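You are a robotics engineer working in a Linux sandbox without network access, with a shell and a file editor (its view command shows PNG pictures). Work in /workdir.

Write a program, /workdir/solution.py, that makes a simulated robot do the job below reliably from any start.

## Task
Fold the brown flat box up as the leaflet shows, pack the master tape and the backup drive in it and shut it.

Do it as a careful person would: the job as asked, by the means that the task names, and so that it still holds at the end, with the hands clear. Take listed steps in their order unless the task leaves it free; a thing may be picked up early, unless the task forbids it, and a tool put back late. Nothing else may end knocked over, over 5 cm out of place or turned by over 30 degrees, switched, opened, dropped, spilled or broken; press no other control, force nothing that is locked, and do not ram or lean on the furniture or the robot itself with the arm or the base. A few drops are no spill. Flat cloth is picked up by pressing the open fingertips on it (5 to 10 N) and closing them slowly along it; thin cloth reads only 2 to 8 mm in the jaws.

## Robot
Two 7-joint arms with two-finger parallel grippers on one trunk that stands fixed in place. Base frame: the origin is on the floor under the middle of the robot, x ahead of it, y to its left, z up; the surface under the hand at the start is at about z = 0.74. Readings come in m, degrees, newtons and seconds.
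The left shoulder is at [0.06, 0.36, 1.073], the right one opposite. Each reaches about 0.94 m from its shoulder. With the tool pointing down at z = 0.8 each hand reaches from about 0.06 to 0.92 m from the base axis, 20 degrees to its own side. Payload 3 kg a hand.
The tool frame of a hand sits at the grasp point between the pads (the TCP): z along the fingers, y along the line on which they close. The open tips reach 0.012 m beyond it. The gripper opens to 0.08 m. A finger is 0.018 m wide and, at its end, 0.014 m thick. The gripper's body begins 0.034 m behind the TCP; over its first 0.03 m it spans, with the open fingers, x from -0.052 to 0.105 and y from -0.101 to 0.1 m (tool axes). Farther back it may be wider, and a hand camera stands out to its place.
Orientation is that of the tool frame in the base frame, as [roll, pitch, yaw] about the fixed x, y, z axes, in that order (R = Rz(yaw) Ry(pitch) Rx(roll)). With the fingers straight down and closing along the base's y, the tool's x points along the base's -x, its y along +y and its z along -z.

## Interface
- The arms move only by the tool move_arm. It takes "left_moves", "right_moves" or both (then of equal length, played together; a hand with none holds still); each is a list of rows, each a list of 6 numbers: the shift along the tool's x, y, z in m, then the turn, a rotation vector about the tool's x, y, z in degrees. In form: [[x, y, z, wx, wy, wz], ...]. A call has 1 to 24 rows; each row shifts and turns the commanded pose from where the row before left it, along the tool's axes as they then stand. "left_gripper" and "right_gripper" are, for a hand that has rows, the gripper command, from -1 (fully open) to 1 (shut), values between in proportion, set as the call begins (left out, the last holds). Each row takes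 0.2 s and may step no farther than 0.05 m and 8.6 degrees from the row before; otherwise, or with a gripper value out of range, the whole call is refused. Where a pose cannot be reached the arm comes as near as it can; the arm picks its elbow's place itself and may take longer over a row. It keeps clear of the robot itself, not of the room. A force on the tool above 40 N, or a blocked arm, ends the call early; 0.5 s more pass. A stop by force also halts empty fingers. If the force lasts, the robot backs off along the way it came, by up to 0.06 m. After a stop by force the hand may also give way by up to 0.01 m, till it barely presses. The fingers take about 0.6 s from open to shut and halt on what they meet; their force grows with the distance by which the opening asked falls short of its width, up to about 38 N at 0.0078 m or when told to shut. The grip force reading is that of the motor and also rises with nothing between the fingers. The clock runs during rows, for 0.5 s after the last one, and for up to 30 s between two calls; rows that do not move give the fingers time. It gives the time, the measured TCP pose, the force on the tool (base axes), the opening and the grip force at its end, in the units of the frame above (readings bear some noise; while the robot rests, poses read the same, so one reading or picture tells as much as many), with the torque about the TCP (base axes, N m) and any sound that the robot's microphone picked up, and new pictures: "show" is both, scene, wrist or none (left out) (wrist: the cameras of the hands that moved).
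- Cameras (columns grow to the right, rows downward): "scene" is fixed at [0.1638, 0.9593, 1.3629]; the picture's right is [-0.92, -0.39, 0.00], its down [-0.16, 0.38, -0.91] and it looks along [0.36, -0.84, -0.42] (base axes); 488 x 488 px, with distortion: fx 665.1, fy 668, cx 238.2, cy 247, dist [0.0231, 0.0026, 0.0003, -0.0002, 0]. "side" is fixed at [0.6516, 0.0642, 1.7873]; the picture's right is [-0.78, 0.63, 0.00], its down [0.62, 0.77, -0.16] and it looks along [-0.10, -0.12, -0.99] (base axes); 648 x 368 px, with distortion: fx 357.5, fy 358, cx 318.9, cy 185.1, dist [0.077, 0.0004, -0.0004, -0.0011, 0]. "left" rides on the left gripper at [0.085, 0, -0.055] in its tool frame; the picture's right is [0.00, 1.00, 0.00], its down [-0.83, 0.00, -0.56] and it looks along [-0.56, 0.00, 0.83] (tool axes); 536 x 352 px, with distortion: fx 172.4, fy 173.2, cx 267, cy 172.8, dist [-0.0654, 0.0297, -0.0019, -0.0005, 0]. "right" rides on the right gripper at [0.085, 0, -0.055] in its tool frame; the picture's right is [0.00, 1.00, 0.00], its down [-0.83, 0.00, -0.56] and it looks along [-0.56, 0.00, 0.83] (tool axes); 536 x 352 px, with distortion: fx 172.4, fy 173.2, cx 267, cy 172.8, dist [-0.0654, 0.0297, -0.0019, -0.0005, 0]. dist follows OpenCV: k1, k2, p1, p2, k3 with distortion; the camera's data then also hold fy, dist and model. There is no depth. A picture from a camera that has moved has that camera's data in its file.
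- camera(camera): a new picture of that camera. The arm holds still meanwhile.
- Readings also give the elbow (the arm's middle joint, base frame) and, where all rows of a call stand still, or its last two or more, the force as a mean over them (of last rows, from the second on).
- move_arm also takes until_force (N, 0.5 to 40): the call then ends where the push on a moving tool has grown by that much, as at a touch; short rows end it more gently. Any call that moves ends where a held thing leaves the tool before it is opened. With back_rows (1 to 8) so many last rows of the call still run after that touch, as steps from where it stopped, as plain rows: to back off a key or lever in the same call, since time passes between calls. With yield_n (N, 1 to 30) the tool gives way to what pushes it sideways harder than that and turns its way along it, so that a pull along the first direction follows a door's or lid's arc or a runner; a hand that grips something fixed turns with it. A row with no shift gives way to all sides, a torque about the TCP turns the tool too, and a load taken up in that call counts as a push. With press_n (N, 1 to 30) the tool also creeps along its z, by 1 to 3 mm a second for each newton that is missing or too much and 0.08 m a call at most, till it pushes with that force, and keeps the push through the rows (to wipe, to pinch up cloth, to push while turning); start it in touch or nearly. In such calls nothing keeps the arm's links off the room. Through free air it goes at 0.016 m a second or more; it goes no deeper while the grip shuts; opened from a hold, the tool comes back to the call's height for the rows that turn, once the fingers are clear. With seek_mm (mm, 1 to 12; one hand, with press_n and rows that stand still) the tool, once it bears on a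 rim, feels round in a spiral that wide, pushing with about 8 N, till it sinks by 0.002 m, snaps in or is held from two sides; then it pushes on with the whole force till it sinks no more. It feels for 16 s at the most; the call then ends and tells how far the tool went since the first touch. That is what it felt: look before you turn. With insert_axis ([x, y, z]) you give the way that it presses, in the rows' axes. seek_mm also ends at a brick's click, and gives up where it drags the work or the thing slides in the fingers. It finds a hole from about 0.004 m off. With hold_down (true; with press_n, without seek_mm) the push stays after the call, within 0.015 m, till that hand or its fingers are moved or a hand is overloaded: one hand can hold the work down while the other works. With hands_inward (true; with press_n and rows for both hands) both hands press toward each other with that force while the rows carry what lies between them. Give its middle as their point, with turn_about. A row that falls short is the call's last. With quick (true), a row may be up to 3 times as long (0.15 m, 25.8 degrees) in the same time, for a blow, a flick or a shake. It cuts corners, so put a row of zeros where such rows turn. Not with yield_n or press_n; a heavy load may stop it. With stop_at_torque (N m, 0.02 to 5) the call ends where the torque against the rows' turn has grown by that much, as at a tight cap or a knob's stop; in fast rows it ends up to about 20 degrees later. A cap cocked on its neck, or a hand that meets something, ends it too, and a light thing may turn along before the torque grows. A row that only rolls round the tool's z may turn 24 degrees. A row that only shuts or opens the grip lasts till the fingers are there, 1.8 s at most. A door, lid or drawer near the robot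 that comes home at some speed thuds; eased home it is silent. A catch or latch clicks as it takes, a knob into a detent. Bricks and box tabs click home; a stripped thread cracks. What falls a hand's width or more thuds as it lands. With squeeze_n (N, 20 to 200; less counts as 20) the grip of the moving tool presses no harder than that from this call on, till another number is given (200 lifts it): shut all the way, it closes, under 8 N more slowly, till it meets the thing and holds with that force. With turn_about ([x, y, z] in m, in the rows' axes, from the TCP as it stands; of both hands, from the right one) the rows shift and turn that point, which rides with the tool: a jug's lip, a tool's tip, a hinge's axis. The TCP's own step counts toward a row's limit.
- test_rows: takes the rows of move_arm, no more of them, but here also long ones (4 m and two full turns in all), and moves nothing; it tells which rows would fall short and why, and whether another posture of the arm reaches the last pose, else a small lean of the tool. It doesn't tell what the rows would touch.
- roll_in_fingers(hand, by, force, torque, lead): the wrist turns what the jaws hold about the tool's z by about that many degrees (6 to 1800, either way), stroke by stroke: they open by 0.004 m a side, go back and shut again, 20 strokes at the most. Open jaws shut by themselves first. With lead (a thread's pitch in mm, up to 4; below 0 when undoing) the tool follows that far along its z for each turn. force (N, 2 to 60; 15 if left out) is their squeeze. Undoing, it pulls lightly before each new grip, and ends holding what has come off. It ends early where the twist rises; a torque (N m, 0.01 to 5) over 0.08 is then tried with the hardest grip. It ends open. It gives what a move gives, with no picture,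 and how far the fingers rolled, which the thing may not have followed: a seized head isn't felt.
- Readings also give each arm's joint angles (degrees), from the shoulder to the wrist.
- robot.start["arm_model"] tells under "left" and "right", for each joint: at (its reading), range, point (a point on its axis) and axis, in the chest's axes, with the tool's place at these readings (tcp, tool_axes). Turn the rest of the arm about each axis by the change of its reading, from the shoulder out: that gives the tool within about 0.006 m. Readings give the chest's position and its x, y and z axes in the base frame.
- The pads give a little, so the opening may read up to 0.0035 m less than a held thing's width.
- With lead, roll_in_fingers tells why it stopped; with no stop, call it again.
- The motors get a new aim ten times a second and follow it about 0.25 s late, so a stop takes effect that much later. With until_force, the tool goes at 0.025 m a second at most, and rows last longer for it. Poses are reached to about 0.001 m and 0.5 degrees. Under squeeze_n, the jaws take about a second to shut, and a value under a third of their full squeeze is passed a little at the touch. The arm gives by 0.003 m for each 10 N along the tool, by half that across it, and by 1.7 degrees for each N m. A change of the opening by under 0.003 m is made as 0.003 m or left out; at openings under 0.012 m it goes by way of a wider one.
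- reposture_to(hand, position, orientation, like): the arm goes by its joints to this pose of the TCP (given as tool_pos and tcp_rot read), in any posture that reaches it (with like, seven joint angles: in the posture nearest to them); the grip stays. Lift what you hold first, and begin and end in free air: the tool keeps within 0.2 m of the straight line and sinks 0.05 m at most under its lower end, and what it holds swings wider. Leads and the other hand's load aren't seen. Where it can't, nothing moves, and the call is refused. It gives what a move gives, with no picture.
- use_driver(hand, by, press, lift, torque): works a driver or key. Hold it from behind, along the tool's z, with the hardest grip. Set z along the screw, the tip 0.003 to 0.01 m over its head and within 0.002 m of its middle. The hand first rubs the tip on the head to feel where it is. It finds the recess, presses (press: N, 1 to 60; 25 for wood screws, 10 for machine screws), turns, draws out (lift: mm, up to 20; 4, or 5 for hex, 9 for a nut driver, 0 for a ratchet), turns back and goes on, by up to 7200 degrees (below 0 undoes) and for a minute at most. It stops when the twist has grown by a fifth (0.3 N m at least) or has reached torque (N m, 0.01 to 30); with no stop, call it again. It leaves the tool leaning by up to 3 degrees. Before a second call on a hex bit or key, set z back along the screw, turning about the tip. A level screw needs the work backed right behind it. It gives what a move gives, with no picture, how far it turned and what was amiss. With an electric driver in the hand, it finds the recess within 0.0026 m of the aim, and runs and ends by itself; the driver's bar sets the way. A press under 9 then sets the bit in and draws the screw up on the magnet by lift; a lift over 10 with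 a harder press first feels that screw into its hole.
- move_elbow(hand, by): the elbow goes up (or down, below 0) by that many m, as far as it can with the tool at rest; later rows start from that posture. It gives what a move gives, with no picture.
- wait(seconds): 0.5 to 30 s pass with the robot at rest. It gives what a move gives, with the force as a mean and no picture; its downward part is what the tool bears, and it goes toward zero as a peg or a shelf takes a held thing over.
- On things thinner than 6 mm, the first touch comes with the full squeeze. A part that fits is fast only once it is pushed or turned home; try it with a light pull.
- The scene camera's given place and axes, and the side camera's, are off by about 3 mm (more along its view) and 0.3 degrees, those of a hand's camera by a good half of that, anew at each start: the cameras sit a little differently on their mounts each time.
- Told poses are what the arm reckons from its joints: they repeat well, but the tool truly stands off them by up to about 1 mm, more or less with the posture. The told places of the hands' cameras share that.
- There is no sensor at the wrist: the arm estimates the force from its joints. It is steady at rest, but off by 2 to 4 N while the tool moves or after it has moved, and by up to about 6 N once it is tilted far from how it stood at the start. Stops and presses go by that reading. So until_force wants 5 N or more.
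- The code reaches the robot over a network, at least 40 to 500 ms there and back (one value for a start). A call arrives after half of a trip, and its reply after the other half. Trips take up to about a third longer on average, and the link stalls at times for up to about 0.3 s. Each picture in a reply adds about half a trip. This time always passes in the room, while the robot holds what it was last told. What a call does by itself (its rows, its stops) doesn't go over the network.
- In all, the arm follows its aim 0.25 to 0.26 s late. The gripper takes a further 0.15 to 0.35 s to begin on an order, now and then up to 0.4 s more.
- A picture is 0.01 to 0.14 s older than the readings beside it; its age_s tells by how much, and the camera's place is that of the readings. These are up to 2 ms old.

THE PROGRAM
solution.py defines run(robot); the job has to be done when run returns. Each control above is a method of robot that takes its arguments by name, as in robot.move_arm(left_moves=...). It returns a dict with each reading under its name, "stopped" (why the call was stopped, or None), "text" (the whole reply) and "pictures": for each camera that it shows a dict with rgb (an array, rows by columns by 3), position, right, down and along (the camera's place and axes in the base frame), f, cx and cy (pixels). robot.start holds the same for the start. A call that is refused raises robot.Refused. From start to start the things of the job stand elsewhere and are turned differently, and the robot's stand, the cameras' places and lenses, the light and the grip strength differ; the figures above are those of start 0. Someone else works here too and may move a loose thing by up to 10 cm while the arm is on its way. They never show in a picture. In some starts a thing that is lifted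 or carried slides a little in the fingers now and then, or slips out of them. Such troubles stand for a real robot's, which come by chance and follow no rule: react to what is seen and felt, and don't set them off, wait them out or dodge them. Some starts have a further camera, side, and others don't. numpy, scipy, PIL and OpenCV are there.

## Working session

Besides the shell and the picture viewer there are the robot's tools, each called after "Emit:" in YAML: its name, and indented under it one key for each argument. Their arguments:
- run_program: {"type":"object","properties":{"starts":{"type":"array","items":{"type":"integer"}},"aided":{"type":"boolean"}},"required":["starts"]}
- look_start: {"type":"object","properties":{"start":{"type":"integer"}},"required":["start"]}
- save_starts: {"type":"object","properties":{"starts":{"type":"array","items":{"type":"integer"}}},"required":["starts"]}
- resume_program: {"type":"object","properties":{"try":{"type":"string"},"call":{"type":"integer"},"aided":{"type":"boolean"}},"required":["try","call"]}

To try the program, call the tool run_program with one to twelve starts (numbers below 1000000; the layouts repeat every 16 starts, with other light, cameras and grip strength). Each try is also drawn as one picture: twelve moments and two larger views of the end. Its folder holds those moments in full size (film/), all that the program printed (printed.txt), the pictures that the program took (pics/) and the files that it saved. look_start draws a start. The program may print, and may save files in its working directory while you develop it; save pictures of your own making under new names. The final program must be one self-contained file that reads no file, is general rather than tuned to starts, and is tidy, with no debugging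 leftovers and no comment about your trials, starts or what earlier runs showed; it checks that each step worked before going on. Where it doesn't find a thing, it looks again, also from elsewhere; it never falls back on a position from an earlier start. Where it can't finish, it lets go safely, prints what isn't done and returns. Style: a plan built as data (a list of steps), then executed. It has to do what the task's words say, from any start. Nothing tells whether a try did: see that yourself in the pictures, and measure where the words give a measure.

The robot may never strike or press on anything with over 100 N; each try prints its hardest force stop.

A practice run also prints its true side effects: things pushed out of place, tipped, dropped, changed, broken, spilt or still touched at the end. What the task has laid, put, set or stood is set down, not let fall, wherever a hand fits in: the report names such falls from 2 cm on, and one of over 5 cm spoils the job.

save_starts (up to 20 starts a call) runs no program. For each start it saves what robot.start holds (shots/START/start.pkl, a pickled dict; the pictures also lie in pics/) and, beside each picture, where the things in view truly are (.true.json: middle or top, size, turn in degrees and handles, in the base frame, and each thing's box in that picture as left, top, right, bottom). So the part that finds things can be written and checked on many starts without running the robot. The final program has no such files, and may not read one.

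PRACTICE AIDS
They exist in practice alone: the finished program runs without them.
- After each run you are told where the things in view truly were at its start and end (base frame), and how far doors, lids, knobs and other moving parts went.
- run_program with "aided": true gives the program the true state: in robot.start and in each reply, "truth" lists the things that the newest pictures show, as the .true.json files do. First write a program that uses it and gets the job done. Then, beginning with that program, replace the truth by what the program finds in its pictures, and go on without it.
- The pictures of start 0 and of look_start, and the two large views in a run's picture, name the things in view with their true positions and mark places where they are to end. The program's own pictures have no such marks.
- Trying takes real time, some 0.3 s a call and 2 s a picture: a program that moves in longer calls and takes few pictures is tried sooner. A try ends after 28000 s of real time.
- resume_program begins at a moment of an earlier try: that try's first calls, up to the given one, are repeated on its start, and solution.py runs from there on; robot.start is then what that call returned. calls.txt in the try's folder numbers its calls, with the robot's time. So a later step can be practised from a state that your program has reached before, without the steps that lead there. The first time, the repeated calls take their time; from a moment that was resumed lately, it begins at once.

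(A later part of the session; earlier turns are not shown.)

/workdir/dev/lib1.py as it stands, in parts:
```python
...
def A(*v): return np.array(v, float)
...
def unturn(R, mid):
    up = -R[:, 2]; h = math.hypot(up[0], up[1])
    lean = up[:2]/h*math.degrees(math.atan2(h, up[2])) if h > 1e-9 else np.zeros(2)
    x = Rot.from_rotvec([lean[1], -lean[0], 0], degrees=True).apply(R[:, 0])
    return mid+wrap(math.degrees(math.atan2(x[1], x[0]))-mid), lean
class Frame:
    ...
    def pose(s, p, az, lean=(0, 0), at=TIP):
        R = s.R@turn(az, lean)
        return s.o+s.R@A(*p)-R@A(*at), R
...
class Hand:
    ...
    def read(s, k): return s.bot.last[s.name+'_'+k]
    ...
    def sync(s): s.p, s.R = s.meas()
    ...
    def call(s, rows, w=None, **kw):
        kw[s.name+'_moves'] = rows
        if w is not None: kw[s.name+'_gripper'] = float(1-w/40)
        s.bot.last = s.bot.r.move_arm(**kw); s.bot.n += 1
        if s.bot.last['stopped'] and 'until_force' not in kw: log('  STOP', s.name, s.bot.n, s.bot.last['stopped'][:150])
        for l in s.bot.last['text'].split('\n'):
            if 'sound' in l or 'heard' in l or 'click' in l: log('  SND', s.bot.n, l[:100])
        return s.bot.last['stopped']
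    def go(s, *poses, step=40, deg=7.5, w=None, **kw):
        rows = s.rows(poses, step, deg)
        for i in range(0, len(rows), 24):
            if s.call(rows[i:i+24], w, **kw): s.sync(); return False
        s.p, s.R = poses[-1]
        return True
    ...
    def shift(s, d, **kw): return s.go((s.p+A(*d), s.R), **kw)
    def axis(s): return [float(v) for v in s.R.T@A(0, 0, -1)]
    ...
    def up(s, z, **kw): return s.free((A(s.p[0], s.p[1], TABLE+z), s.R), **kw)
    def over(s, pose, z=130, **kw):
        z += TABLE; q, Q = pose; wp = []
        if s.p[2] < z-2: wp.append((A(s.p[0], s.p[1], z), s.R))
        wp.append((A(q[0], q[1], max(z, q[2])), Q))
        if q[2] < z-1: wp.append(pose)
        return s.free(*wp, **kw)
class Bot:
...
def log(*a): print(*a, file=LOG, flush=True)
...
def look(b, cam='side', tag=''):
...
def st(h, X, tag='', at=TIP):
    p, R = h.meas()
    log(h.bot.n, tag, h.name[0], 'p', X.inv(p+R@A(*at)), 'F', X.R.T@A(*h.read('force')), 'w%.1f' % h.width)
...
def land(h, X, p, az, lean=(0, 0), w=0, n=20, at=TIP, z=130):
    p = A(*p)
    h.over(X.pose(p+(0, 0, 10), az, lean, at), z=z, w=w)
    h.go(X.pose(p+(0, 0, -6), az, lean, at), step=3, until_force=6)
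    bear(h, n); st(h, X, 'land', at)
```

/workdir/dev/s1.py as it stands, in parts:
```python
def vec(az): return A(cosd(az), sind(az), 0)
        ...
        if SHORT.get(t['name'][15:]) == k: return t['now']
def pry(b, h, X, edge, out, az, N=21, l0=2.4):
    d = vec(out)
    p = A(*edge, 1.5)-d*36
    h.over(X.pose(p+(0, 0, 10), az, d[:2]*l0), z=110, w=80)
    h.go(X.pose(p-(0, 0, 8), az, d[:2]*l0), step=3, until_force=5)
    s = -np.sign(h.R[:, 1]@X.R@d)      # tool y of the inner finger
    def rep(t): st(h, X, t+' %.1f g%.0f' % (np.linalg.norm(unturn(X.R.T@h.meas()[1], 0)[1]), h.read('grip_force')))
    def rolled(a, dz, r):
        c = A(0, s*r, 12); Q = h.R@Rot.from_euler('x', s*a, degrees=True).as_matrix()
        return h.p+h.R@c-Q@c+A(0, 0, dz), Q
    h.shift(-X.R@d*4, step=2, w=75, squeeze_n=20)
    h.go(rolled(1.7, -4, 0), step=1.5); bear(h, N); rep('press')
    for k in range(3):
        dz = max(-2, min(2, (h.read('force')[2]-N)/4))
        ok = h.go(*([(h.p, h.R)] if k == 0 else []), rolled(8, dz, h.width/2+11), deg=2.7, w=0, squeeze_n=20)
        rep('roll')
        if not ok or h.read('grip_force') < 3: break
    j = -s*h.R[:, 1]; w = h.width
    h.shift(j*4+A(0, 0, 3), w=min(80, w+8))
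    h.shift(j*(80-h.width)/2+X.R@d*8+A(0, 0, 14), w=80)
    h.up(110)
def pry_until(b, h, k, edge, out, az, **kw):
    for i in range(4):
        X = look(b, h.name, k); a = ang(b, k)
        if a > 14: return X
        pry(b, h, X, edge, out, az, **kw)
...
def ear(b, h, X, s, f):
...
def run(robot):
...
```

```bash
cd /workdir; for r in 007 008 009 011 012 013 014; do echo "=== $r"; (cat runs/${r}_start0/log.txt 2>/dev/null || cat runs/${r}_start0/printed.txt) | cut -c1-150 | head -24; done; for r in 011 012 013; do echo "=== $r"; sed -n '/^def run/,$p' runs/${r}_start0/solution.py | cut -c1-170 | head -24; done
```

```text
=== 007
hold l t11.4 p [-10.1 -20.1  17.1] F [-4.8 -5.5 20.9] w0.0  
 r t13.2 p [143.  -20.1  12.6] F [ 0.7 -1.  -0.1] w0.0  
press r t14.8 p [138.3 -20.4  12.2] F [11.3 -2.4  0.1] w0.0  
 l t14.8 p [-10.1 -20.1  17.1] F [-5.3 -3.7 20.4] w0.0  
up r t15.8 p [137.9 -20.4  16.6] F [11.6 -0.6 -3.3] w0.0  box[0.579, -0.058, 0.741] y-84.0 t0 RS=5.7 FW=0 RFE=0 LS=0 WT=-0 BW=0 RBE=0 LFE=0 IW=-0 LBE=
 l t15.8 p [-10.1 -20.1  17.1] F [-5.5 -3.7 20.7] w0.0  box[0.579, -0.058, 0.741] y-84.0 t0 RS=5.7 FW=0 RFE=0 LS=0 WT=-0 BW=0 RBE=0 LFE=0 IW=-0 LBE=0 
up r t16.8 p [137.1 -20.6  23. ] F [ 8.   3.4 -3.8] w0.0  box[0.579, -0.058, 0.741] y-84.0 t0 RS=11.4 FW=0 RFE=0 LS=0 WT=-0 BW=0 RBE=0 LFE=0 IW=-0 LBE
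 l t16.8 p [-10.1 -19.9  17.1] F [-5.6 -3.5 20.2] w0.0  box[0.579, -0.058, 0.741] y-84.0 t0 RS=11.4 FW=0 RFE=0 LS=0 WT=-0 BW=0 RBE=0 LFE=0 IW=-0 LBE=0
up r t17.8 p [127.4 -20.5  30.3] F [ 1.9  1.2 -1.5] w0.0  box[0.579, -0.058, 0.741] y-84.0 t0 RS=0 FW=0 RFE=0 LS=0 WT=-0 BW=0 RBE=0 LFE=0 IW=-0 LBE=0 
 l t17.8 p [-10.  -20.   17.1] F [-5.  -3.4 20.1] w0.0  box[0.579, -0.058, 0.741] y-84.0 t0 RS=0 FW=0 RFE=0 LS=0 WT=-0 BW=0 RBE=0 LFE=0 IW=-0 LBE=0 LI
push r t19.6 p [114.4 -19.9  39.9] F [ 1.6 -0.6 -1. ] w0.0  box[0.579, -0.058, 0.741] y-84.0 t0 RS=0 FW=0 RFE=0 LS=0 WT=-0 BW=0 RBE=0 LFE=0 IW=-0 LBE=
push r t21.0 p [104.5 -20.   39.7] F [ 0.2 -1.   0.3] w0.0  box[0.579, -0.058, 0.741] y-84.0 t0 RS=0 FW=0 RFE=0 LS=0 WT=-0 BW=0 RBE=0 LFE=0 IW=-0 LBE=
push r t22.4 p [ 94.9 -19.6  39.9] F [ 0.3  1.3 -0.9] w0.0  box[0.579, -0.058, 0.741] y-84.0 t0 RS=0 FW=0 RFE=0 LS=0 WT=-0 BW=0 RBE=0 LFE=0 IW=-0 LBE=
free r t24.0 p [139.2 -19.7  40.2] F [-0.5 -0.1  0.1] w0.0  box[0.579, -0.058, 0.741] y-84.0 t0 RS=0 FW=0 RFE=0 LS=0 WT=-0 BW=0 LFE=0 RBE=0 IW=-0 LBE=
push r t29.2 p [ 83.8 -19.5  39.7] F [ 0.5 -1.9  0.5] w0.0  box[0.579, -0.058, 0.741] y-84.0 t0 RS=0 FW=0 RFE=0 LS=0 WT=-0 BW=0 RBE=0 LFE=0 IW=-0 LBE=
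free r t31.0 p [140.  -19.2  38.9] F [ 2.1  0.3 -0.1] w0.0  box[0.579, -0.058, 0.741] y-84.0 t0 RS=0 FW=0 RFE=0 LS=0 WT=-0 BW=0 LFE=0 RBE=0 IW=-0 LBE=
push r t36.8 p [ 75.2 -19.5  39.6] F [ 0.7  1.  -0.5] w0.0  box[0.579, -0.059, 0.741] y-84.0 t0 RS=0 FW=0 RFE=0 LS=0 WT=-0 BW=0 LFE=0 RBE=0 IW=-0 LBE=
free r t38.8 p [140.7 -20.   39.8] F [0.2 0.5 0.8] w0.0  box[0.579, -0.059, 0.741] y-84.0 t0 RS=0 FW=0 RFE=0 LS=0 WT=-0 BW=0 LFE=0 IW=-0 RBE=0 LBE=0 L
=== 008
press r t14.8 p [135.9 -20.5  12.3] F [17.  -0.7  0.1] w0.0  
 l t14.8 p [-12.3 -20.   17.3] F [-7.8 -3.3 20.8] w0.0  
up r t16.0 p [134.9 -20.6  17.9] F [16.9  0.5 -1.9] w0.0  box[0.579, -0.056, 0.741] y-84.0 t0 RS=7.3 FW=0 RFE=0 LS=0 WT=-0 BW=0 RBE=0 LFE=0 IW=-0 LBE=
up r t17.2 p [133.8 -20.7  24.3] F [16.3  2.1 -3.1] w0.0  box[0.579, -0.056, 0.741] y-84.0 t0 RS=15.6 FW=0 RFE=0 LS=0 WT=-0 BW=0 RBE=0 LFE=0 IW=-0 LBE
up r t18.4 p [130.5 -21.1  32.5] F [16.8  0.4  1.2] w0.0  box[0.579, -0.056, 0.741] y-84.0 t0 RS=25.8 FW=0 RFE=0 LS=0 WT=-0 BW=0 RBE=0 LFE=0 IW=-0 LBE
up r t19.6 p [124.2 -21.7  37.9] F [ 1.2 -0.  -0.6] w0.0  box[0.579, -0.056, 0.741] y-84.0 t0 RS=8.2 FW=0 RFE=0 LS=0.1 WT=-0 BW=0 RBE=0 LFE=0 IW=-0 LB
=== 009
hold l t11.3 p [-29.8  49.1  27.2] F [ 0.5 -2.7 16.6] w0.0  
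 r t14.7 p [ 97.7 -45.5  15.8] F [ 0.6 -0.2  0.2] w79.4  box[0.578, -0.058, 0.741] y-84.0 t0 RS=0 RFE=-0 BW=-0 LBE=0 LS=0 FW=-0 WT=-0 IW=0 RBE=0 LID=0
press r t16.3 p [ 85.  -46.   15.6] F [ 6.1 -1.1  0. ] w80.1  
 l t16.3 p [-29.5  49.1  26.4] F [ 0.6 -2.  19.4] w0.0  
up r t17.7 p [ 82.4 -46.8  23.6] F [ 9.9 -2.1 -1.7] w80.1  box[0.577, -0.052, 0.746] y-85.0 t2 RS=-0 BW=-0.1 RFE=0 LBE=0 LS=0 FW=0 WT=-0 IW=-0 RBE=0 L
up r t19.1 p [ 79.8 -46.5  32. ] F [11.6 -5.9 -0.8] w80.1  box[0.577, -0.05, 0.75] y-85.0 t4 RS=-0 BW=-0.2 RFE=0 LBE=0 LS=0 FW=0 WT=-0 IW=-0 RBE=0 LID
up r t20.5 p [ 78.1 -47.   40.2] F [13.2 -3.3  0.4] w80.1  box[0.577, -0.049, 0.753] y-85.0 t5 RS=1.9 BW=0.4 RFE=0 LBE=0 LS=2.5 FW=0 WT=-0 IW=-0 RBE=0
up r t21.9 p [ 77.6 -47.   46.3] F [12.2 -3.9  0. ] w80.1  box[0.577, -0.049, 0.753] y-85.0 t7 RS=4.9 BW=1.7 RFE=0 LBE=0 LS=5.8 FW=0 WT=-0 IW=-0 RBE=0
push r t23.5 p [ 70.8 -45.4  43.2] F [19.6 -6.1  2.2] w80.1  box[0.579, -0.042, 0.751] y-85.0 t6 RS=5 BW=1.9 RFE=0 LBE=1.4 LS=6.2 FW=-0 WT=-0 RBE=0 IW
free r t24.7 p [ 81.7 -43.5  44. ] F [-0.1 -0.2 -0.7] w79.4  box[0.58, -0.044, 0.742] y-85.0 t0 BW=0.1 RS=0.9 RFE=-0 LBE=1.4 LS=-0.2 FW=-0.1 WT=-0 RBE
push r t28.7 p [ 47.  -43.7  43.8] F [-1.2 -0.6  1.3] w79.4  box[0.58, -0.044, 0.742] y-85.0 t0 BW=0.1 RS=0.9 RFE=-0 FW=-0.1 LBE=1.4 LS=-0.2 WT=-0 IW=
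free r t30.1 p [ 81.7 -43.6  43.9] F [-2.1 -0.4  0.6] w79.4  box[0.579, -0.044, 0.742] y-85.0 t0 BW=0.1 RS=0.9 RFE=-0 LBE=1.4 LS=-0.2 FW=-0.1 WT=-0 RB
push r t34.9 p [ 37.7 -43.7  44.4] F [ 0.3  0.9 -2.1] w79.4  box[0.579, -0.045, 0.742] y-85.0 t0 BW=0.1 RS=0.9 FW=-0.1 RFE=-0 LBE=1.4 LS=-0.2 WT=-0 IW
free r t36.5 p [ 82.7 -43.2  44.2] F [-0.4  1.4 -0.7] w79.4  box[0.579, -0.045, 0.742] y-85.0 t0 BW=0.1 RS=0.9 RFE=-0 LBE=1.4 LS=-0.2 FW=-0.1 WT=-0 RB
push r t41.9 p [ 28.9 -43.8  43.6] F [ 2.2  0.3 -1.2] w79.4  box[0.579, -0.045, 0.742] y-85.0 t0 BW=0.1 FW=-0.1 RS=0.9 RFE=-0 WT=-0 LBE=1.4 LS=-0.2 IW
free r t43.7 p [ 82.2 -43.8  43.9] F [ 1.5  0.5 -0.2] w79.4  box[0.579, -0.045, 0.742] y-85.0 t0 BW=0.1 RS=0.9 RFE=-0 LBE=1.4 LS=-0.2 FW=-0.1 WT=-0 RB
=== 011
hold l t13.6 p [ 0.3 55.6 17.1] F [-3.1 -5.  20.1] w0.0  
time_s: 13.6
left_tool_pos: [0.6333, -0.0525, 0.7571]
left_tcp_rot: [180.0, 26.5, 5.9]
left_force: [-5.3, 2.6, 20.1]
left_mean force: [-4.7, 2.24, 17.61]
left_still pressing with: 20
left_torque: [0.11, -0.11, 0.07]
left_grip_width: 0.0
left_grip_force: 29.3
left_joint angles: [20.9, 71.9, 20.8, 51.3, -4.0, 80.0, -141.2]
left_elbow: [0.352, 0.217, 1.0981]
right_tool_pos: [0.5732, -0.2092, 0.9406]
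right_tcp_rot: [180.0, 0.0, -84.0]
right_force: [-1.7, 0.1, 0.6]
right_mean force: [-1.59, 0.41, 0.62]
right_torque: [-0.12, -0.14, 0.13]
right_grip_width: 0.0
right_grip_force: 29.5
right_joint angles: [6.8, 8.3, 9.6, 129.1, -2.1, 42.7, -78.2]
right_elbow: [0.184, -0.3309, 1.3738]
left joints allow a turn about the tool's z of: [70.0, -270.0]
chest position: [-0.0006, 0.0001, 1.0728]
chest axes: [[1.0, 0.0, 0.0005], [0.0, 1.0, -0.0001], [-0.0005, 0.0001, 1.0]]
=== 012
 r t9.3 p [92.6 -0.2 16.1] F [-0.6  0.8  0.3] w79.8  
 r t10.4 p [92.6 -0.4 13.9] F [ 0.8 -2.4  6.7] w79.8  
press r t12.0 p [92.5 -0.3 13.8] F [  2.8 -10.9  27.6] w79.8  box[0.578, -0.058, 0.741] y-84.0 t0 RS=0 RBE=0 RFE=0 FW=0 BW=0 WT=-0 IW=-0 RW=0 LS=0 LID
[178.4, 0.1, -174.1] [-0.31, 0.1, 0.18]
shut r t13.0 p [91.5  2.2 14. ] F [ 0.8 -1.2  1. ] w74.9 stopped in row 1 (right hand): the force on the tool passed  box[0.58, -0.057, 0.741] y-83.0 
0.1
turn r t14.4 p [90.7  3.5 15.1] F [ 5.9 -8.4 27.4] w74.5  box[0.581, -0.057, 0.741] y-83.0 t0 RS=1.2 RBE=0.2 RFE=0 FW=0.1 BW=0.1 WT=0 IW=0 RW=0 LS=0.1
[-179.7, 0.7, -173.6] 0.0
turn r t16.3 p [90.1  4.3 17.7] F [ 7.2 -9.1 30. ] w75.9  box[0.581, -0.056, 0.741] y-83.0 t0 RS=1.2 RBE=0.2 RFE=0 FW=0.1 BW=0.1 WT=0 IW=0 RW=0 LS=0.1
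[-176.0, 0.6, -173.4] 0.0
turn r t17.7 p [88.5  4.2 20.3] F [ 6.7 -6.4 30.3] w75.9  box[0.582, -0.056, 0.741] y-83.0 t0 RS=1.2 RBE=0.2 RFE=0 FW=0.1 BW=0.1 WT=0 IW=-0 RW=0 LS=0.
[-172.2, 0.8, -173.6] 0.1
turn r t19.1 p [87.3  4.2 22.7] F [ 6.  -8.2 29.5] w75.6  box[0.582, -0.056, 0.741] y-83.0 t0 RS=1.2 RBE=0.2 RFE=0 FW=0.1 BW=0.1 WT=0 IW=-0 RW=0 LS=0.
[-168.4, 0.9, -173.5] 0.1
turn r t20.5 p [85.2  4.5 25.8] F [ 7.1 -4.5 31.8] w75.2  box[0.582, -0.056, 0.741] y-83.0 t0 RS=1.2 RBE=0.2 RFE=0 FW=0.1 BW=0.1 WT=0 IW=-0 RW=0 LS=0.
[-164.4, 0.5, -173.4] 0.1
turn r t21.9 p [83.   4.3 29.3] F [ 7.3 -6.7 32.4] w74.9  box[0.582, -0.056, 0.741] y-83.0 t0 RS=1.2 RBE=0.2 RFE=0 FW=0.1 BW=0.1 WT=0 IW=-0 LS=0.1 RW=
[-160.0, 0.7, -173.5] 0.0
turn r t23.4 p [80.8  4.2 32.1] F [ 6.3 -3.3 32.5] w74.5  box[0.582, -0.056, 0.741] y-83.0 t0 RS=1.2 RBE=0.2 RFE=0 FW=0.1 BW=0.1 WT=0 IW=-0 LS=0.1 RW=
[-156.0, 0.7, -173.7] 0.1
open r t26.1 p [80.2  5.  35. ] F [0.2 1.  1.1] w79.8  box[0.581, -0.053, 0.741] y-84.0 t0 RS=1.2 RBE=0.2 RFE=0 BW=0 FW=0.1 WT=0 IW=-0 RW=0 LS=0.1 LID
free r t27.1 p [83.8  1.9 78.1] F [ 0.9  2.2 -0.6] w80.1  box[0.581, -0.053, 0.742] y-84.0 t0 RS=1.2 RFE=0 RBE=0.2 FW=0 BW=-0 WT=0 IW=-0 RW=0 LS=0.1 L
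=== 013
press r t13.6 p [92.6 -0.1 13.7] F [ 2.1 -7.6 18.8] w79.8  
[178.3, 0.0, -174.1] [-0.23, 0.01, 0.19]
shut r t15.4 p [92.2  1.  13.8] F [ 3.1 -4.1 16.9] w75.2  box[0.579, -0.059, 0.741] y-83.0 t0 RS=0 RBE=0.2 RFE=0 FW=0 BW=0.1 WT=-0 IW=-0 RW=0 LS=0.1 L
5.0 None
turn r t16.8 p [92.   1.5 15. ] F [ 5.5 -4.2 21.8] w74.5  box[0.579, -0.059, 0.741] y-83.0 t0 RS=3.8 RBE=0.2 RFE=0 FW=0 BW=0.1 WT=-0 IW=-0 RW=0 LS=0.1
[-179.6, 0.3, -174.1] 14.4
turn r t18.2 p [90.8  1.4 17.3] F [ 6.8 -5.7 24.3] w73.8  box[0.58, -0.059, 0.741] y-83.0 t0 RS=10.5 RBE=0.2 RFE=0 FW=0 BW=0.1 WT=-0 IW=-0 RW=0 LS=0.1
[-175.9, 0.5, -174.1] 12.8
turn r t19.6 p [89.1  1.6 20.5] F [ 7.1 -5.6 22.5] w73.1  box[0.58, -0.058, 0.741] y-83.0 t0 RS=17.6 RBE=0.2 RFE=0 FW=0 BW=0.1 WT=-0 IW=-0 RW=0 LS=0.1
[-172.0, 0.4, -174.0] 10.0
turn r t21.0 p [87.1  1.8 23.2] F [ 5.8 -6.4 24.7] w72.1  box[0.58, -0.058, 0.741] y-83.0 t0 RS=25.8 RBE=0.2 RFE=0 FW=0 BW=0.1 WT=-0 IW=-0 RW=0 LS=0.1
[-167.7, 0.3, -174.0] 10.4
turn r t22.4 p [85.1  1.8 26. ] F [ 2.3 -3.5 23.2] w70.7  box[0.58, -0.058, 0.741] y-83.0 t0 RS=32.9 RBE=0.2 RFE=0 FW=0 BW=0.1 WT=-0 IW=-0 LS=0.1 RW=0
[-164.0, 0.3, -173.9] 5.8
turn r t23.8 p [81.4  1.8 28.2] F [-0.3 -3.4 22.7] w65.8  box[0.58, -0.059, 0.741] y-83.0 t0 RS=11 RBE=0.2 RFE=0 FW=0 BW=0.1 WT=-0 IW=-0 LS=0.2 RW=0 L
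[-159.8, 0.5, -173.9] 0.0
turn r t25.2 p [78.5  1.8 30.1] F [-2.1 -2.2 21. ] w60.9  box[0.58, -0.06, 0.741] y-83.0 t0 RS=11 RBE=0.2 RFE=0 FW=0 BW=0.1 WT=-0 IW=-0 LS=0.2 RW=0 LI
[-155.5, 0.2, -174.0] 0.1
open r t28.4 p [78.6  3.2 34.9] F [2.6 1.9 5.5] w79.1  box[0.58, -0.053, 0.741] y-84.0 t0 RS=11 RBE=0.2 RFE=0 FW=0 BW=0 WT=-0 IW=-0 LS=0.2 RW=0 LID=-0
free r t29.4 p [81.1 -0.5 79.7] F [ 2.7  1.8 -0.6] w79.8  box[0.58, -0.053, 0.742] y-84.0 t0 RS=11 RFE=0 RBE=0.2 FW=0 BW=0 WT=-0 IW=-0 LS=0.2 RW=0 LID
=== 014
turn r t17.2 p [87.6  0.8 23.7] F [ 5.2 -0.4 13.9] w65.8  box[0.58, -0.057, 0.741] y-83.0 t0 RS=25.4 RBE=0.2 RFE=0 FW=0.1 BW=0.1 WT=-0 IW=-0 RW=0 LS=0
[-167.9, 0.4, -174.4] 14.4
turn r t19.4 p [80.5  1.  32. ] F [ 8.2 -3.  29. ] w53.9  box[0.58, -0.056, 0.741] y-83.0 t0 RS=51.1 RBE=0.2 RFE=0 FW=0.1 BW=0.2 WT=-0 IW=-0 LS=0.1 RW
[-152.4, 0.4, -174.4] 15.5
open r t20.6 p [83.8  2.6 36.7] F [0.1 1.6 1.6] w73.8 stopped in row 1 (right hand): the force on the tool passed  
free r t21.8 p [112.    1.4 108.9] F [ 0.5 -0.9 -0.7] w73.8  box[0.58, -0.043, 0.741] y-84.0 t0 RS=22.2 RFE=0 RBE=0.2 FW=0.4 BW=0 WT=-0 IW=-0 RW=0 LID
hold l t30.8 p [-19.3   0.4  17.2] F [-4.4 -7.3 21.7] w0.0  
ready r t32.3 p [150.8  -0.4  14.9] F [-0.5 -0.3  0.7] w4.2 stopped in row 3 (right hand): the force on the tool passed  box[0.581, -0.044, 0.741] y-8
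push r t35.3 p [113.5   0.1  32.5] F [ 5.  -2.  -2.5] w0.0  box[0.581, -0.031, 0.743] y-84.0 t1 RS=46.2 FW=0.2 BW=0.2 LS=0.7 RBE=0.2 RFE=0 WT=-0 LBE=0
push r t36.3 p [112.8  -0.3  36.7] F [ 1.2 -0.7 -3.3] w0.0  box[0.581, -0.032, 0.744] y-85.0 t2 RS=46.7 FW=0.2 BW=0.5 LS=1.8 RBE=0.2 RFE=0 WT=-0 LBE=0
free r t37.5 p [137.6  -0.4  27.9] F [ 0.6 -1.6 -3. ] w0.0  box[0.581, -0.032, 0.741] y-84.0 t0 RS=23.1 FW=0.2 BW=0 LS=1.4 RBE=0.2 RFE=0 WT=-0 LFE=0.3
push r t40.5 p [101.   -0.3  37.7] F [-1.3  1.1 -0.6] w0.0  box[0.581, -0.029, 0.741] y-85.0 t0 RS=22.3 FW=0.2 BW=0 RFE=0 RBE=0.2 LS=1.4 WT=-0 LFE=0.3
free r t41.9 p [138.   -0.   27.4] F [ 0.6 -1.5 -1.4] w0.0  box[0.581, -0.029, 0.741] y-85.0 t0 RS=22.3 FW=0.2 BW=0 LS=1.4 RBE=0.2 RFE=0 WT=-0 LFE=0.3
push r t45.3 p [91.  -0.3 37.5] F [ 2.  -0.6  0.1] w0.0  box[0.581, -0.026, 0.741] y-85.0 t0 RS=22.1 FW=0.2 BW=0 RFE=0 RBE=0.2 LS=1.3 WT=-0 LFE=0.3 IW
free r t46.9 p [138.   -0.5  26.5] F [-0.1 -1.  -1.9] w0.0  box[0.581, -0.026, 0.741] y-85.0 t0 RS=22.1 FW=0.2 BW=0 LS=1.3 RFE=0 RBE=0.2 WT=-0 LFE=0.3
push r t50.7 p [84.  -0.5 34.3] F [ 1.3 -2.  -2.4] w0.0  box[0.582, -0.018, 0.741] y-85.0 t0 RS=20 FW=0.2 RFE=0 BW=0 RBE=0.2 LS=1.3 WT=-0 IW=-0 LFE=0.
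free r t52.5 p [138.1  -0.4  27.2] F [-1.5 -0.5 -0.5] w0.0  box[0.582, -0.018, 0.741] y-85.0 t0 RS=20 FW=0.2 BW=0 LS=1.3 RFE=0 RBE=0.2 WT=-0 IW=-0 LFE
push r t56.5 p [77.5 -0.4 31.7] F [ 0.1 -1.4 -0.5] w0.0  box[0.582, -0.01, 0.741] y-85.0 t0 RS=17.6 FW=0.2 RFE=0 RBE=0.2 BW=0 WT=-0 LS=1.2 IW=-0 LFE=0
free r t58.5 p [137.9  -0.6  27.3] F [ 0.4 -1.6 -0.5] w0.0  box[0.582, -0.01, 0.741] y-85.0 t0 RS=17.1 FW=0.2 BW=0 RFE=0 RBE=0.2 WT=-0 LS=1.2 IW=-0 LF
later r t91.8 p [138.   -0.7  27.2] F [-0.5 -0.1  0.4] w0.0  box[0.582, -0.01, 0.741] y-85.0 t0 RS=17.2 FW=0.2 BW=0 RFE=0 RBE=0.2 WT=-0 LS=1.2 IW=-0 L
=== 011
def run(robot):
    b = Bot(robot)
    X = Box([0.578,-0.058],-84)
    R0=ori([0,0,-1],[-1,0,0]); RLt = ori([0,-0.5,-1],[0,1,0])
    b.go('left',[X.P([-0.1,0.05,0.15],RLt)])
    hold(b,X,'left',[0.0,0.055,0.018],RLt,20); log(b.last['text'])
    r=0.0435
    th=3.5
    R=Ry(th)@ori([0,0,-1],[0,-1,0])   # tool y = box -x
    off=np.array([0,-0.04,0.012])
    def at(x,z): return X.P(np.array([x,-0.045,z])-R@off,R)
    b.go('right',[at(0.2,0.1),at(0.136,0.05),at(0.136,0.0013)],grip=-1,show='wrist'); st(b,X,'right')
    ax=R.T@[-1,0,0]
    b.last=robot.move_arm(right_moves=[[0]*6]*5,press_n=12,insert_axis=list(ax)); b.sync('right'); st(b,X,'right','press'); st(b,X,'left')
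    a=0
    for k in range(4):
        rows=[]
        for j in range(4):
            a2=a+np.radians(3); rows.append([*(R.T@[r*(np.cos(a2)-np.cos(a)),0,r*(np.sin(a2)-np.sin(a))]),0,0,0]); a=a2
        b.last=robot.move_arm(right_moves=rows,press_n=12 if k<3 else 8,insert_axis=list(ax),show='wrist'); st(b,X,'right','up')
        if b.last['right_force'][1]>-2: return
    b.sync('right'); p=X.inv(b.cmd['right'][0])
    for x in (0.105,0.09,0.08,0.07):
        b.go('right',[at(x,0.028)],step=0.003,show='wrist'); st(b,X,'right','push')
=== 012
def run(robot):
    b = Bot(robot)
    X = Box([0.578,-0.058],-84)
    r=0.0435
    R0=ori([0,0,-1],[0,-1,0])   # tool y = box -x
    def at(x,z,th,w):
        R=Ry(-th)@R0
        return X.P(np.array([x,0,z])-R@[0,w/2,0.012],R)
    w=0.08; xa=0.132-w; th=-1.7
    b.go('right',[at(xa,0.05,th,w),at(xa,0.006,th,w)],grip=-1); st(b,X,'right')
    b.go('right',[at(xa,0.001,th,w)],step=0.002); st(b,X,'right')
    b.last=robot.move_arm(right_moves=[[0]*6]*5,press_n=28,show='wrist'); b.sync('right'); st(b,X,'right','press'); log(b.last['right_tcp_rot'],b.last['right_torque'])
    b.last=robot.move_arm(right_moves=[[0]*6]*5,press_n=28,right_gripper=1,squeeze_n=20,show='wrist'); b.sync('right'); st(b,X,'right','shut'); log(b.last['right_grip_for
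    for k in range(7):
        w=b.last['right_grip_width']
        if w<0.03: break
        ax=b.cmd['right'][1].T@[0,0,-1]
        b.last=robot.move_arm(right_moves=[[0,0,0,1.0,0,0]]*4,turn_about=[0,w/2,0.012],press_n=28,insert_axis=list(ax),show='wrist'); b.sync('right'); st(b,X,'right','tur
    b.go('right',[b.cmd['right']]*4,grip=-1,show='wrist'); st(b,X,'right','open')
    p,R=b.cmd['right']
    b.go('right',[(p+[0,0,0.06],R)],show='wrist'); st(b,X,'right','free')
=== 013
def run(robot):
    b = Bot(robot)
    X = Box([0.578,-0.058],-84)
    b.last=robot.move_arm(right_moves=[[0]*6]*5,press_n=18); b.sync('right'); st(b,X,'right','press'); log(b.last['right_tcp_rot'],b.last['right_torque'])
    b.last=robot.move_arm(right_moves=[[0]*6]*5,right_gripper=1-2*0.074/0.08,show='wrist'); b.sync('right'); st(b,X,'right','shut'); log(b.last['right_grip_force'],b.last
    for k in range(7):
        w=b.last['right_grip_width']
        if w<0.03 or b.last['stopped']: break
        ax=b.cmd['right'][1].T@[0,0,-1]
        b.last=robot.move_arm(right_moves=[[0,0,0,1.0,0,0]]*4,right_gripper=1-2*(w-0.004)/0.08,turn_about=[0,w/2,0.012],press_n=20,insert_axis=list(ax),show='wrist'); b.s
    b.go('right',[b.cmd['right']]*4,grip=-1,show='wrist'); st(b,X,'right','open')
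    p,R=b.cmd['right']
    b.go('right',[(p+[0,0,0.06],R)],show='wrist'); st(b,X,'right','free')
```

```bash
cd /workdir; for r in 019 020 021 022; do echo "=== $r"; sed -n '/^def pry(/,/^def /p' runs/${r}_start0/solution.py | cut -c1-200 | sed -n '5,16p'; cat runs/${r}_start0/log.txt | cut -c1-90 | head -30; done
```

```text
=== 019
    for a in steps:
        n = max(1, round(a/2))
        if a == 0: stop = h.call([[0]*6], 70, squeeze_n=20)
        else: stop = h.call([[0, 0, 0, s*a/n, 0, 0]]*n, 0, turn_about=[0, s*(h.width/2000+.0145), .012], squeeze_n=20)
        h.sync(); st(h, X, 'roll %.1f g%.0f' % (np.linalg.norm(unturn(X.R.T@h.R, 0)[1]), h.read('grip_force')))
        if stop: break
    look(b, h.name)
    j = -s*h.R[:, 1]; w = h.width
    h.shift(j*4+A(0, 0, 2), w=min(80, w+8)); st(h, X, 'open')
    h.shift(j*(80-h.width)/2+X.R@d*8+A(0, 0, 12), w=80); st(h, X, 'off')
    h.up(90)
def run(robot):
LOOK 1  box 510 -46 y-88 t0
4 land r p [93.   0.4  1.9] F [ 4.5 -4.9 15.5] w79.8
5 roll 1.8 g2 r p [92.8  1.1  1.7] F [ 3.6 -2.5 12.3] w71.1
6 roll 3.9 g0 r p [91.2  1.4  5.2] F [ 2.3 -1.2 10.3] w51.1
7 roll 12.2 g0 r p [91.9 -0.1  8. ] F [1.3 3.  1.5] w17.5
8 roll 20.3 g0 r p [91.  -0.2 10.3] F [ 3.5 -1.  -0.1] w0.7
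LOOK 9  box 511 -63 y-86 t0 RS=1
10 open r p [94.6  0.2 13.1] F [ 0.5  2.7 -0.3] w9.5
11 off r p [135.6  -0.   37.3] F [ 0.7 -0.1  0. ] w80.1
LOOK 13  box 511 -63 y-86 t0 RS=1
16 land r p [-93.5  -0.    1.8] F [ 5.6 -5.3 14.9] w79.8
17 roll 1.8 g3 r p [-95.1   0.7   1.7] F [ 1.6 -1.9 13.5] w70.3
18 roll 3.8 g0 r p [-92.5   1.7   5.4] F [ 4.  -0.7  5.4] w50.8
19 roll 12.2 g0 r p [-92.3   0.3   7.2] F [ 1.  -1.2  0.9] w12.3
20 roll 20.3 g0 r p [-91.7  -0.    9.4] F [ 0.2  0.6 -0.6] w0.0
LOOK 21  box 509 -43 y-88 t0 LS=1 RS=1
22 open r p [-95.4  -0.2  12.2] F [ 1.  -0.5 -1.5] w8.0
23 off r p [-137.4   -0.1   37.6] F [ 1.2  0.8 -0.9] w80.1
LOOK 25  box 509 -43 y-88 t0 LS=1 RS=1
28 land r p [ 80.3 180.5   1.9] F [ 3.5 -5.7 14.7] w79.8
29 roll 1.8 g0 r p [ 79.7 181.1   1.8] F [ 2.4 -2.7 13.1] w69.6
30 roll 3.9 g0 r p [ 78.  181.5   5. ] F [2.2 0.9 8.4] w50.4
31 roll 12.3 g0 r p [ 78.3 179.7   7.1] F [ 0.9 -0.   1.1] w7.3
32 roll 20.5 g0 r p [ 78.7 179.8   8.3] F [ 0.5  1.3 -2.8] w0.0
LOOK 33  box 512 -55 y-90 t0 RW=1 RS=1 LS=1
34 open r p [ 82.7 179.9  11.4] F [-1.6  0.3 -0.8] w8.0
35 off r p [124.1 179.7  35.3] F [-0.  -0.4  0.4] w80.1
LOOK 37  box 512 -55 y-90 t0 RW=1 RS=1 LS=1
40 land r p [-81.  179.8   1.8] F [ 3.1 -4.9 15.7] w79.8
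41 roll 1.7 g2 r p [-81.7 180.5   1.8] F [ 0.5 -2.8 13.7] w70.7
=== 020
    def rep(t): h.sync(); st(h, X, t+' %.1f g%.0f' % (np.linalg.norm(unturn(X.R.T@h.R, 0)[1]), h.read('grip_force')))
    for w in w0:
        h.press(N, 4, w=w); rep('w%d' % w)
    for a in (3, 3, 4, 6, 6):
        stop = h.call([[0, 0, 0, s*a/3, 0, 0]]*3, turn_about=[0, s*(h.width/2000+.0145), .012])
        rep('roll')
        if stop: break
    look(b, h.name)
    j = -s*h.R[:, 1]; w = h.width
    h.shift(j*(80-h.width)/2+X.R@d*8+A(0, 0, 14), w=80)
    h.up(90)
def run(robot):
LOOK 1  box 510 -46 y-88 t0
-- (129.5, 0) 22 2.2 (76, 72, 68, 64)
5 land r p [94.4 -0.   1.8] F [ 2.2 -7.9 22.4] w80.1
  STOP right 6 stopped in row 1 (right hand): the force on the tool passed its limit at 40
6 w76 1.9 g0 r p [93.8  0.7  2. ] F [0.6 0.3 0. ] w75.9
7 w72 1.8 g6 r p [93.4  1.6  1.6] F [ 4.1 -5.7 21.1] w73.8
8 w68 1.9 g3 r p [93.4  2.7  1.7] F [ 2.8 -2.5 21.6] w68.6
9 w64 1.9 g7 r p [94.8  2.9  1.8] F [ 6.3 -4.8 21.2] w65.8
10 roll 0.5 g0 r p [94.   3.7  2.8] F [ 6.6 -0.4 18.4] w63.3
11 roll 2.8 g0 r p [93.7  3.8  4.4] F [ 5.8  0.7 18.1] w62.6
12 roll 6.8 g0 r p [93.1  3.9  6.9] F [ 7.   0.1 16.3] w62.6
13 roll 12.7 g0 r p [92.4  3.5 11.2] F [ 5.3  2.5 16.3] w62.6
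14 roll 19.1 g0 r p [90.8  3.5 16.3] F [ 4.4  0.  17.9] w62.3
LOOK 15  box 512 -43 y-88 t0 RS=1
LOOK 19  box 510 -45 y-88 t0 RS=1
-- (-129.5, 0) 22 3 (72, 66)
22 land r p [-94.6   0.4   1.8] F [ 7.9 -5.6 20.9] w78.8
23 w72 1.8 g1 r p [-95.7   0.8   1.8] F [ 5.  -5.3 21.9] w72.1
24 w66 2.0 g1 r p [-96.7   1.    1.8] F [ 4.8 -4.3 20.8] w66.5
25 roll 0.8 g0 r p [-96.7   1.4   2.4] F [-0.8 -2.  16.7] w66.1
26 roll 2.1 g0 r p [-96.3   1.4   4. ] F [-2.7  0.8 16.5] w65.8
27 roll 6.4 g0 r p [-96.1   1.5   7.1] F [-2.  -0.9 15.6] w65.5
28 roll 12.1 g0 r p [-95.4   1.4  11.6] F [-2.2 -1.6 13.3] w65.5
29 roll 18.1 g0 r p [-93.8   1.8  16. ] F [-3.2 -2.2 14.6] w65.1
LOOK 30  box 511 -45 y-88 t0 LS=1 RS=1
LOOK 34  box 511 -43 y-88 t0 LS=1 RS=1
=== 021
    def rep(t): h.sync(); st(h, X, t+' %.1f g%.0f' % (np.linalg.norm(unturn(X.R.T@h.R, 0)[1]), h.read('grip_force')))
    for w in (72, 68, 64, 60):
        h.press(N, 1, w=w, squeeze_n=sq); rep('w%d' % w)
        if h.read('grip_force') > 4: break
    h.call([[0, s*.0005, 0, 0, 0, 0]]*k+[[0, 0, 0, s*roll/n, 0, 0]]*n, 0, turn_about=[0, s*(h.width/2000+.006), .012], squeeze_n=sq, press_n=N, insert_axis=h.axis())
    rep('roll')
    j = -s*h.R[:, 1]; w = h.width
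    h.shift(j*(80-h.width)/2+X.R@d*8+A(0, 0, 14), w=80)
    h.up(90)
def run(robot):
LOOK 1  box 510 -46 y-88 t0
-- (129.5, 0) 15 20 2 26 5
4 land r p [93.  -0.1  1.9] F [ 2.4 -5.6 15.1] w80.1
5 w72 1.9 g2 r p [93.   0.7  1.9] F [ 2.3 -2.  13.1] w72.4
6 w68 2.0 g3 r p [93.8  0.9  1.9] F [ 5.2 -1.6 13.7] w68.9
7 w64 2.1 g2 r p [93.3  1.1  2. ] F [ 2.8 -3.5 14. ] w64.8
8 w60 2.2 g0 r p [93.5  1.3  2. ] F [ 2.9 -2.3 13.4] w59.5
9 roll 23.8 g12 r p [88.9 -0.3 12.1] F [1.2 2.7 1.6] w0.0
LOOK 12  box 511 -25 y-89 t0
-- (-129.5, 0) 15 30 2 26 5
15 land r p [-94.6   0.4   1.8] F [ 4.5 -5.9 15.4] w79.4
16 w72 1.8 g3 r p [-94.3   1.1   1.8] F [ 3.5 -1.9 14.9] w73.1
17 w68 1.8 g1 r p [-95.3   1.1   2. ] F [ 2.2 -3.1 14.1] w68.3
18 w64 1.9 g3 r p [-95.7   1.2   2. ] F [ 1.4 -3.6 13.9] w65.1
19 w60 2.0 g1 r p [-96.    1.1   1.9] F [-1.5 -1.4 13.3] w60.5
20 roll 24.0 g10 r p [-94.1   1.3   6.8] F [-4.4 -1.4 15.1] w0.0
LOOK 24  box 512 -54 y-89 t0 LFE=1
-- (116, 180) 18 20 2 26 4
27 land r p [ 79.9 180.4   1.8] F [ 2.1 -8.4 17.2] w80.1
28 w72 1.9 g1 r p [ 81.1 181.7   1.8] F [ 3.7 -6.2 16.9] w71.7
29 w68 1.9 g5 r p [ 82.1 181.6   1.9] F [ 6.3 -7.8 17.9] w68.9
30 roll 23.5 g0 r p [ 75.4 180.1  11.5] F [2.6 0.4 1.2] w14.0
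LOOK 33  box 510 -36 y-88 t0 RW=3 LW=1
-- (-116, 180) 12 30 2 26 4
36 land r p [-80.4 180.8   1.7] F [ 5.3 -4.2 12. ] w79.4
37 w72 1.8 g0 r p [-81.  181.1   1.8] F [ 3.5 -3.2 11.6] w72.4
38 w68 1.9 g0 r p [-81.2 181.3   1.8] F [ 2.6 -4.  11.7] w68.3
39 w64 2.0 g0 r p [-81.3 181.4   1.8] F [ 2.4 -4.7 12.2] w64.4
40 w60 2.0 g3 r p [-81.6 181.2   1.9] F [ 0.6 -1.2  9.9] w61.2
41 roll 23.7 g27 r p [-79.9 181.3   7.3] F [-2.  -3.8  7.2] w0.0
=== 022
    h.go(X.pose(p-(0, 0, 6), az, d[:2]*2.4), step=3, until_force=5)
    s = -np.sign(h.R[:, 1]@X.R@d)      # tool y of the inner finger
    def rep(t): h.sync(); st(h, X, t+' %.1f g%.0f' % (np.linalg.norm(unturn(X.R.T@h.R, 0)[1]), h.read('grip_force')))
    rep('touch')
    h.call([[0, s*.002, 0, 0, 0, 0]]*2, 75, squeeze_n=20); rep('seat')
    h.call([[0, 0, 0, s*(2.4-l1), 0, 0]]+[[0]*6]*5, press_n=N, insert_axis=h.axis()); rep('press')
    for k, a, n in rolls:
        stop = h.call([[0, 0, 0, s*.1, 0, 0]]*k+[[0, 0, 0, s*a/n, 0, 0]]*n, 0, turn_about=[0, s*(h.width/2000), .012], squeeze_n=20, press_n=N, insert_axis=h.axis())
        rep('roll')
        if stop or h.read('grip_force') < 3: break
    j = -s*h.R[:, 1]; w = h.width
    h.shift(j*4+A(0, 0, 3), w=min(80, w+8))
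LOOK 1  box 510 -46 y-88 t0
-- (129.5, 0) 22 0.8 ((2, 10, 4), (0, 16, 5))
4 touch 2.5 g0 r p [92.9  0.3  2.8] F [ 1.4 -1.   1.6] w80.1
5 seat 2.5 g0 r p [89.   0.3  2.7] F [ 1.4  0.7 -1.5] w74.9
6 press 1.7 g0 r p [87.8  1.1  1.7] F [ 3.3 -7.3 20.5] w74.9
7 roll 7.2 g18 r p [87.4  1.7  8.1] F [ 3.7 -5.9 20.2] w72.4
8 roll 23.5 g16 r p [81.1  2.2 19.8] F [-0.7 -5.9 32.8] w64.8
LOOK 13  box 510 -48 y-88 t0 RS=20
-- (-129.5, 0) 22 0.8 ((3, 26, 9),)
15 touch 2.6 g0 r p [-93.4   0.2   2.6] F [ 0.8 -0.4  0.8] w79.4
16 seat 2.6 g0 r p [-89.5   0.8   2.6] F [ 0.3 -1.2 -0.1] w74.5
17 press 1.6 g2 r p [-90.7   1.    1.7] F [ 2.5 -4.1 22.1] w75.2
  STOP right 18 stopped in row 3 (right hand): the force on the tool passed its limit at 4
18 roll 1.6 g0 r p [-91.1   1.4   2.3] F [0.9 1.5 0.1] w70.0
LOOK 22  box 512 -53 y-87 t0 RS=20
-- (116, 180) 22 0.8 ((2, 6, 3), (0, 8, 3), (0, 10, 4))
24 touch 2.2 g0 r p [ 80.3 180.6   2.2] F [ 0.   0.8 -0.4] w78.0
25 seat 2.3 g0 r p [ 75.8 180.6   2.4] F [ 0.9 -0.  -1. ] w75.2
26 press 1.7 g0 r p [ 75.3 181.9   1.5] F [ 6.5 -8.  22.1] w74.9
27 roll 3.6 g18 r p [ 74.5 182.8   5.4] F [ 3.7 -3.9 22.2] w73.1
28 roll 11.5 g18 r p [ 72.8 182.9  10.9] F [ 3.  -9.4 26.8] w70.7
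29 roll 22.2 g15 r p [ 68.2 182.9  18.6] F [ 2.2 -7.6 30.4] w60.9
LOOK 34  box 511 -53 y-87 t0 RW=25 RS=20
-- (-116, 180) 25 0.5 ((2, 10, 4), (0, 16, 5))
36 touch 2.2 g0 r p [-80.4 180.4   2.2] F [-0.4  0.5  0.7] w80.1
37 seat 2.2 g0 r p [-76.5 180.7   2.5] F [ 0.7 -0.7 -0.2] w74.9
38 press 1.6 g2 r p [-77.7 181.8   1.6] F [  5.4 -10.3  25.5] w75.6
39 roll 8.0 g17 r p [-76.6 182.7   8.3] F [ 2.6 -7.  24.2] w71.7
  STOP right 40 stopped in row 5 (right hand): the force on the tool passed its limit at 4
40 roll 16.1 g0 r p [-72.6 184.   15. ] F [ 1.2 -2.8  6.5] w60.5
```

```bash
cd /workdir/dev; python3 - <<'E'
s=open('s1.py').read()
i=s.index('def pry('); j=s.index('def pry_until')
new='''def pry(b, h, X, edge, out, az, N=21, l0=2.4):
    d = vec(out)
    p = A(*edge, 1.5)-d*36
    h.over(X.pose(p+(0, 0, 10), az, d[:2]*l0), z=110, w=80)
    h.go(X.pose(p-(0, 0, 8), az, d[:2]*l0), step=3, until_force=5)
    s = -np.sign(h.R[:, 1]@X.R@d)      # tool y of the inner finger
    def rep(t): h.sync(); st(h, X, t+' %.1f g%.0f' % (np.linalg.norm(unturn(X.R.T@h.R, 0)[1]), h.read('grip_force')))
    h.call([[0, s*.002, 0, 0, 0, 0]]*2, 75, squeeze_n=20)
    h.call([[0, 0, 0, s*1.7, 0, 0]]+[[0]*6]*5, press_n=N, insert_axis=h.axis())
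    for k, a, n in ((2, 8, 4), (0, 8, 3), (0, 8, 3)):
        stop = h.call([[0, 0, 0, s*.1, 0, 0]]*k+[[0, 0, 0, s*a/n, 0, 0]]*n, 0, turn_about=[0, s*(h.width/2000+.004), .012], squeeze_n=20, press_n=N, insert_axis=h.axis())
        rep('roll')
        if stop or h.read('grip_force') < 3: break
    j = -s*h.R[:, 1]; w = h.width
    h.shift(j*4+A(0, 0, 3), w=min(80, w+8))
    h.shift(j*(80-h.width)/2+X.R@d*8+A(0, 0, 14), w=80)
    h.up(110)
'''
s=s[:i]+new+s[j:]
s=s[:s.index('def run(')]
open('ops.py','w').write(s)
open('t.py','w').write('''def run(robot):
    b = Bot(robot); L, R = b.L, b.R
    R.over(X0.pose((200, -100, 130), -90)); L.up(100); X = look(b, 'right'); log('== RS', b.n)
    land(L, X, (-25, 45, 3), 90, w=80, n=23)
    ear(b, R, X, 1, -1); X = look(b, 'right'); log('== RFE', b.n)
    land(L, X, (-30, 190, 3), 90, (0, 5), w=80, n=23)
    ear(b, R, X, 1, 1); look(b, 'right')
    R.over(X.pose((200, 0, 130), -90)); L.up(100); L.over(X.pose((-200, 0, 130), 180)); X = look(b); log('== R ears', b.n)
X0 = Frame(514, -48, -87)
''')
E
cat > mk.sh <<'E'
#!/bin/bash
cd /workdir/dev; cat lib1.py ops.py ${1:-t.py} > ../solution.py; python3 -m py_compile ../solution.py
E
cat > lg.sh <<'E'
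#!/bin/bash
cat $(ls -d /workdir/runs/* | tail -1)/log.txt | cut -c1-${1:-170}
E
chmod +x mk.sh lg.sh; ./mk.sh
```

```text
(no output)
```

Emit:
resume_program:
  try: "023_start0"
  call: 73
  aided: true

```text
start 0: the program ran to its end; ended at 159 s after 43 calls; force stops 1, the hardest at 40 N; side effects: none; picture: runs/025_start0/film.png
truly, at the start (base frame, m): brown flat box middle [0.578, -0.058, 0.741], turned -84.0 degrees; master tape middle [0.588, 0.163, 0.748], turned -59.0 degrees; brown flat box inside top [0.58, -0.058, 0.743], turned -84.0 degrees; backup drive middle [0.759, 0.183, 0.749], turned 74.0 degrees; brown strip knob middle [0.618, 0.326, 0.749], turned -80.0 degrees; orange fader cap middle [0.618, 0.378, 0.748], turned -105.0 degrees; yellow key cap middle [0.678, 0.326, 0.747], turned -78.0 degrees; purple strip knob middle [0.558, 0.378, 0.749], turned -110.0 degrees; white strip knob middle [0.678, 0.378, 0.749], turned -65.0 degrees; red key cap middle [0.618, 0.43, 0.747], turned -78.0 degrees; brown strip knob middle [0.558, 0.43, 0.749], turned -125.0 degrees; green strip knob middle [0.678, 0.43, 0.749], turned -45.0 degrees; brown flat box right side middle [0.59, -0.166, 0.741], turned to 0.0 degrees (shut 90.0, open 0.0); brown flat box right back ear middle [0.687, -0.154, 0.741], turned to 0.0 degrees (shut 90.0, open 0.0); brown flat box right front ear middle [0.49, -0.177, 0.741], turned to -0.0 degrees (shut 90.0, open 0.0); brown flat box back wall middle [0.676, -0.047, 0.741], turned to -0.0 degrees (shut 90.0, open 0.0)
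truly, at the end (base frame, m): brown flat box middle [0.516, -0.05, 0.742], turned -87.0 degrees; master tape middle [0.588, 0.163, 0.748], turned -59.0 degrees; brown flat box inside top [0.518, -0.05, 0.743], turned -87.0 degrees; backup drive middle [0.759, 0.183, 0.749], turned 74.0 degrees; brown flat box right side middle [0.521, -0.144, 0.762], turned to 68.5 degrees (shut 90.0, open 0.0); brown flat box left side middle [0.512, 0.044, 0.762], turned to 68.3 degrees (shut 90.0, open 0.0); brown flat box right back ear middle [0.592, -0.118, 0.771], turned to 92.6 degrees (shut 90.0, open 0.0); brown flat box right front ear middle [0.447, -0.122, 0.772], turned to 91.3 degrees (shut 90.0, open 0.0); brown flat box left front ear middle [0.412, 0.04, 0.761], turned to -1.2 degrees (shut 90.0, open 0.0); brown flat box left back ear middle [0.609, 0.049, 0.762], turned to -1.1 degrees (shut 90.0, open 0.0); brown strip knob middle [0.618, 0.326, 0.749], turned -80.0 degrees; brown flat box right lid wing middle [0.715, -0.139, 0.742], turned to 0.1 degrees (shut 90.0, open 0.0); brown flat box back wall middle [0.615, -0.045, 0.742], turned to -0.7 degrees (shut 90.0, open 0.0); brown flat box left lid wing middle [0.706, 0.057, 0.742], turned to 0.1 degrees (shut 90.0, open 0.0); brown flat box front wall middle [0.418, -0.054, 0.742], turned to -0.1 degrees (shut 90.0, open 0.0); purple strip knob middle [0.558, 0.378, 0.749], turned -110.0 degrees
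truly, parts that move: brown flat box right side turns from 90 (shut) to 0 (open) degrees: 0 at the start, 0 to 134.7 on the way, 68.5 at the end; brown flat box right back ear turns from 90 (shut) to 0 (open) degrees: 0 at the start, -0.9 to 172 on the way, 92.6 at the end; brown flat box right front ear turns from 90 (shut) to 0 (open) degrees: -0 at the start, -0.9 to 172.1 on the way, 91.3 at the end; brown flat box back wall turns from 90 (shut) to 0 (open) degrees: -0 at the start, -0.7 to 0.4 on the way, -0.7 at the end; brown flat box left side turns from 90 (shut) to 0 (open) degrees: 0.3 at the start, 0 to 134.8 on the way, 68.3 at the end; brown flat box left back ear turns from 90 (shut) to 0 (open) degrees: 0.3 at the start, -1.2 to 0.5 on the way, -1.1 at the end; brown flat box front wall turns from 90 (shut) to 0 (open) degrees: 0.1 at the start, -0.1 to 0.2 on the way, -0.1 at the end; brown flat box lid turns from 90 (shut) to 0 (open) degrees: -0 at the start, -0.5 to 0.6 on the way, 0.6 at the end
```

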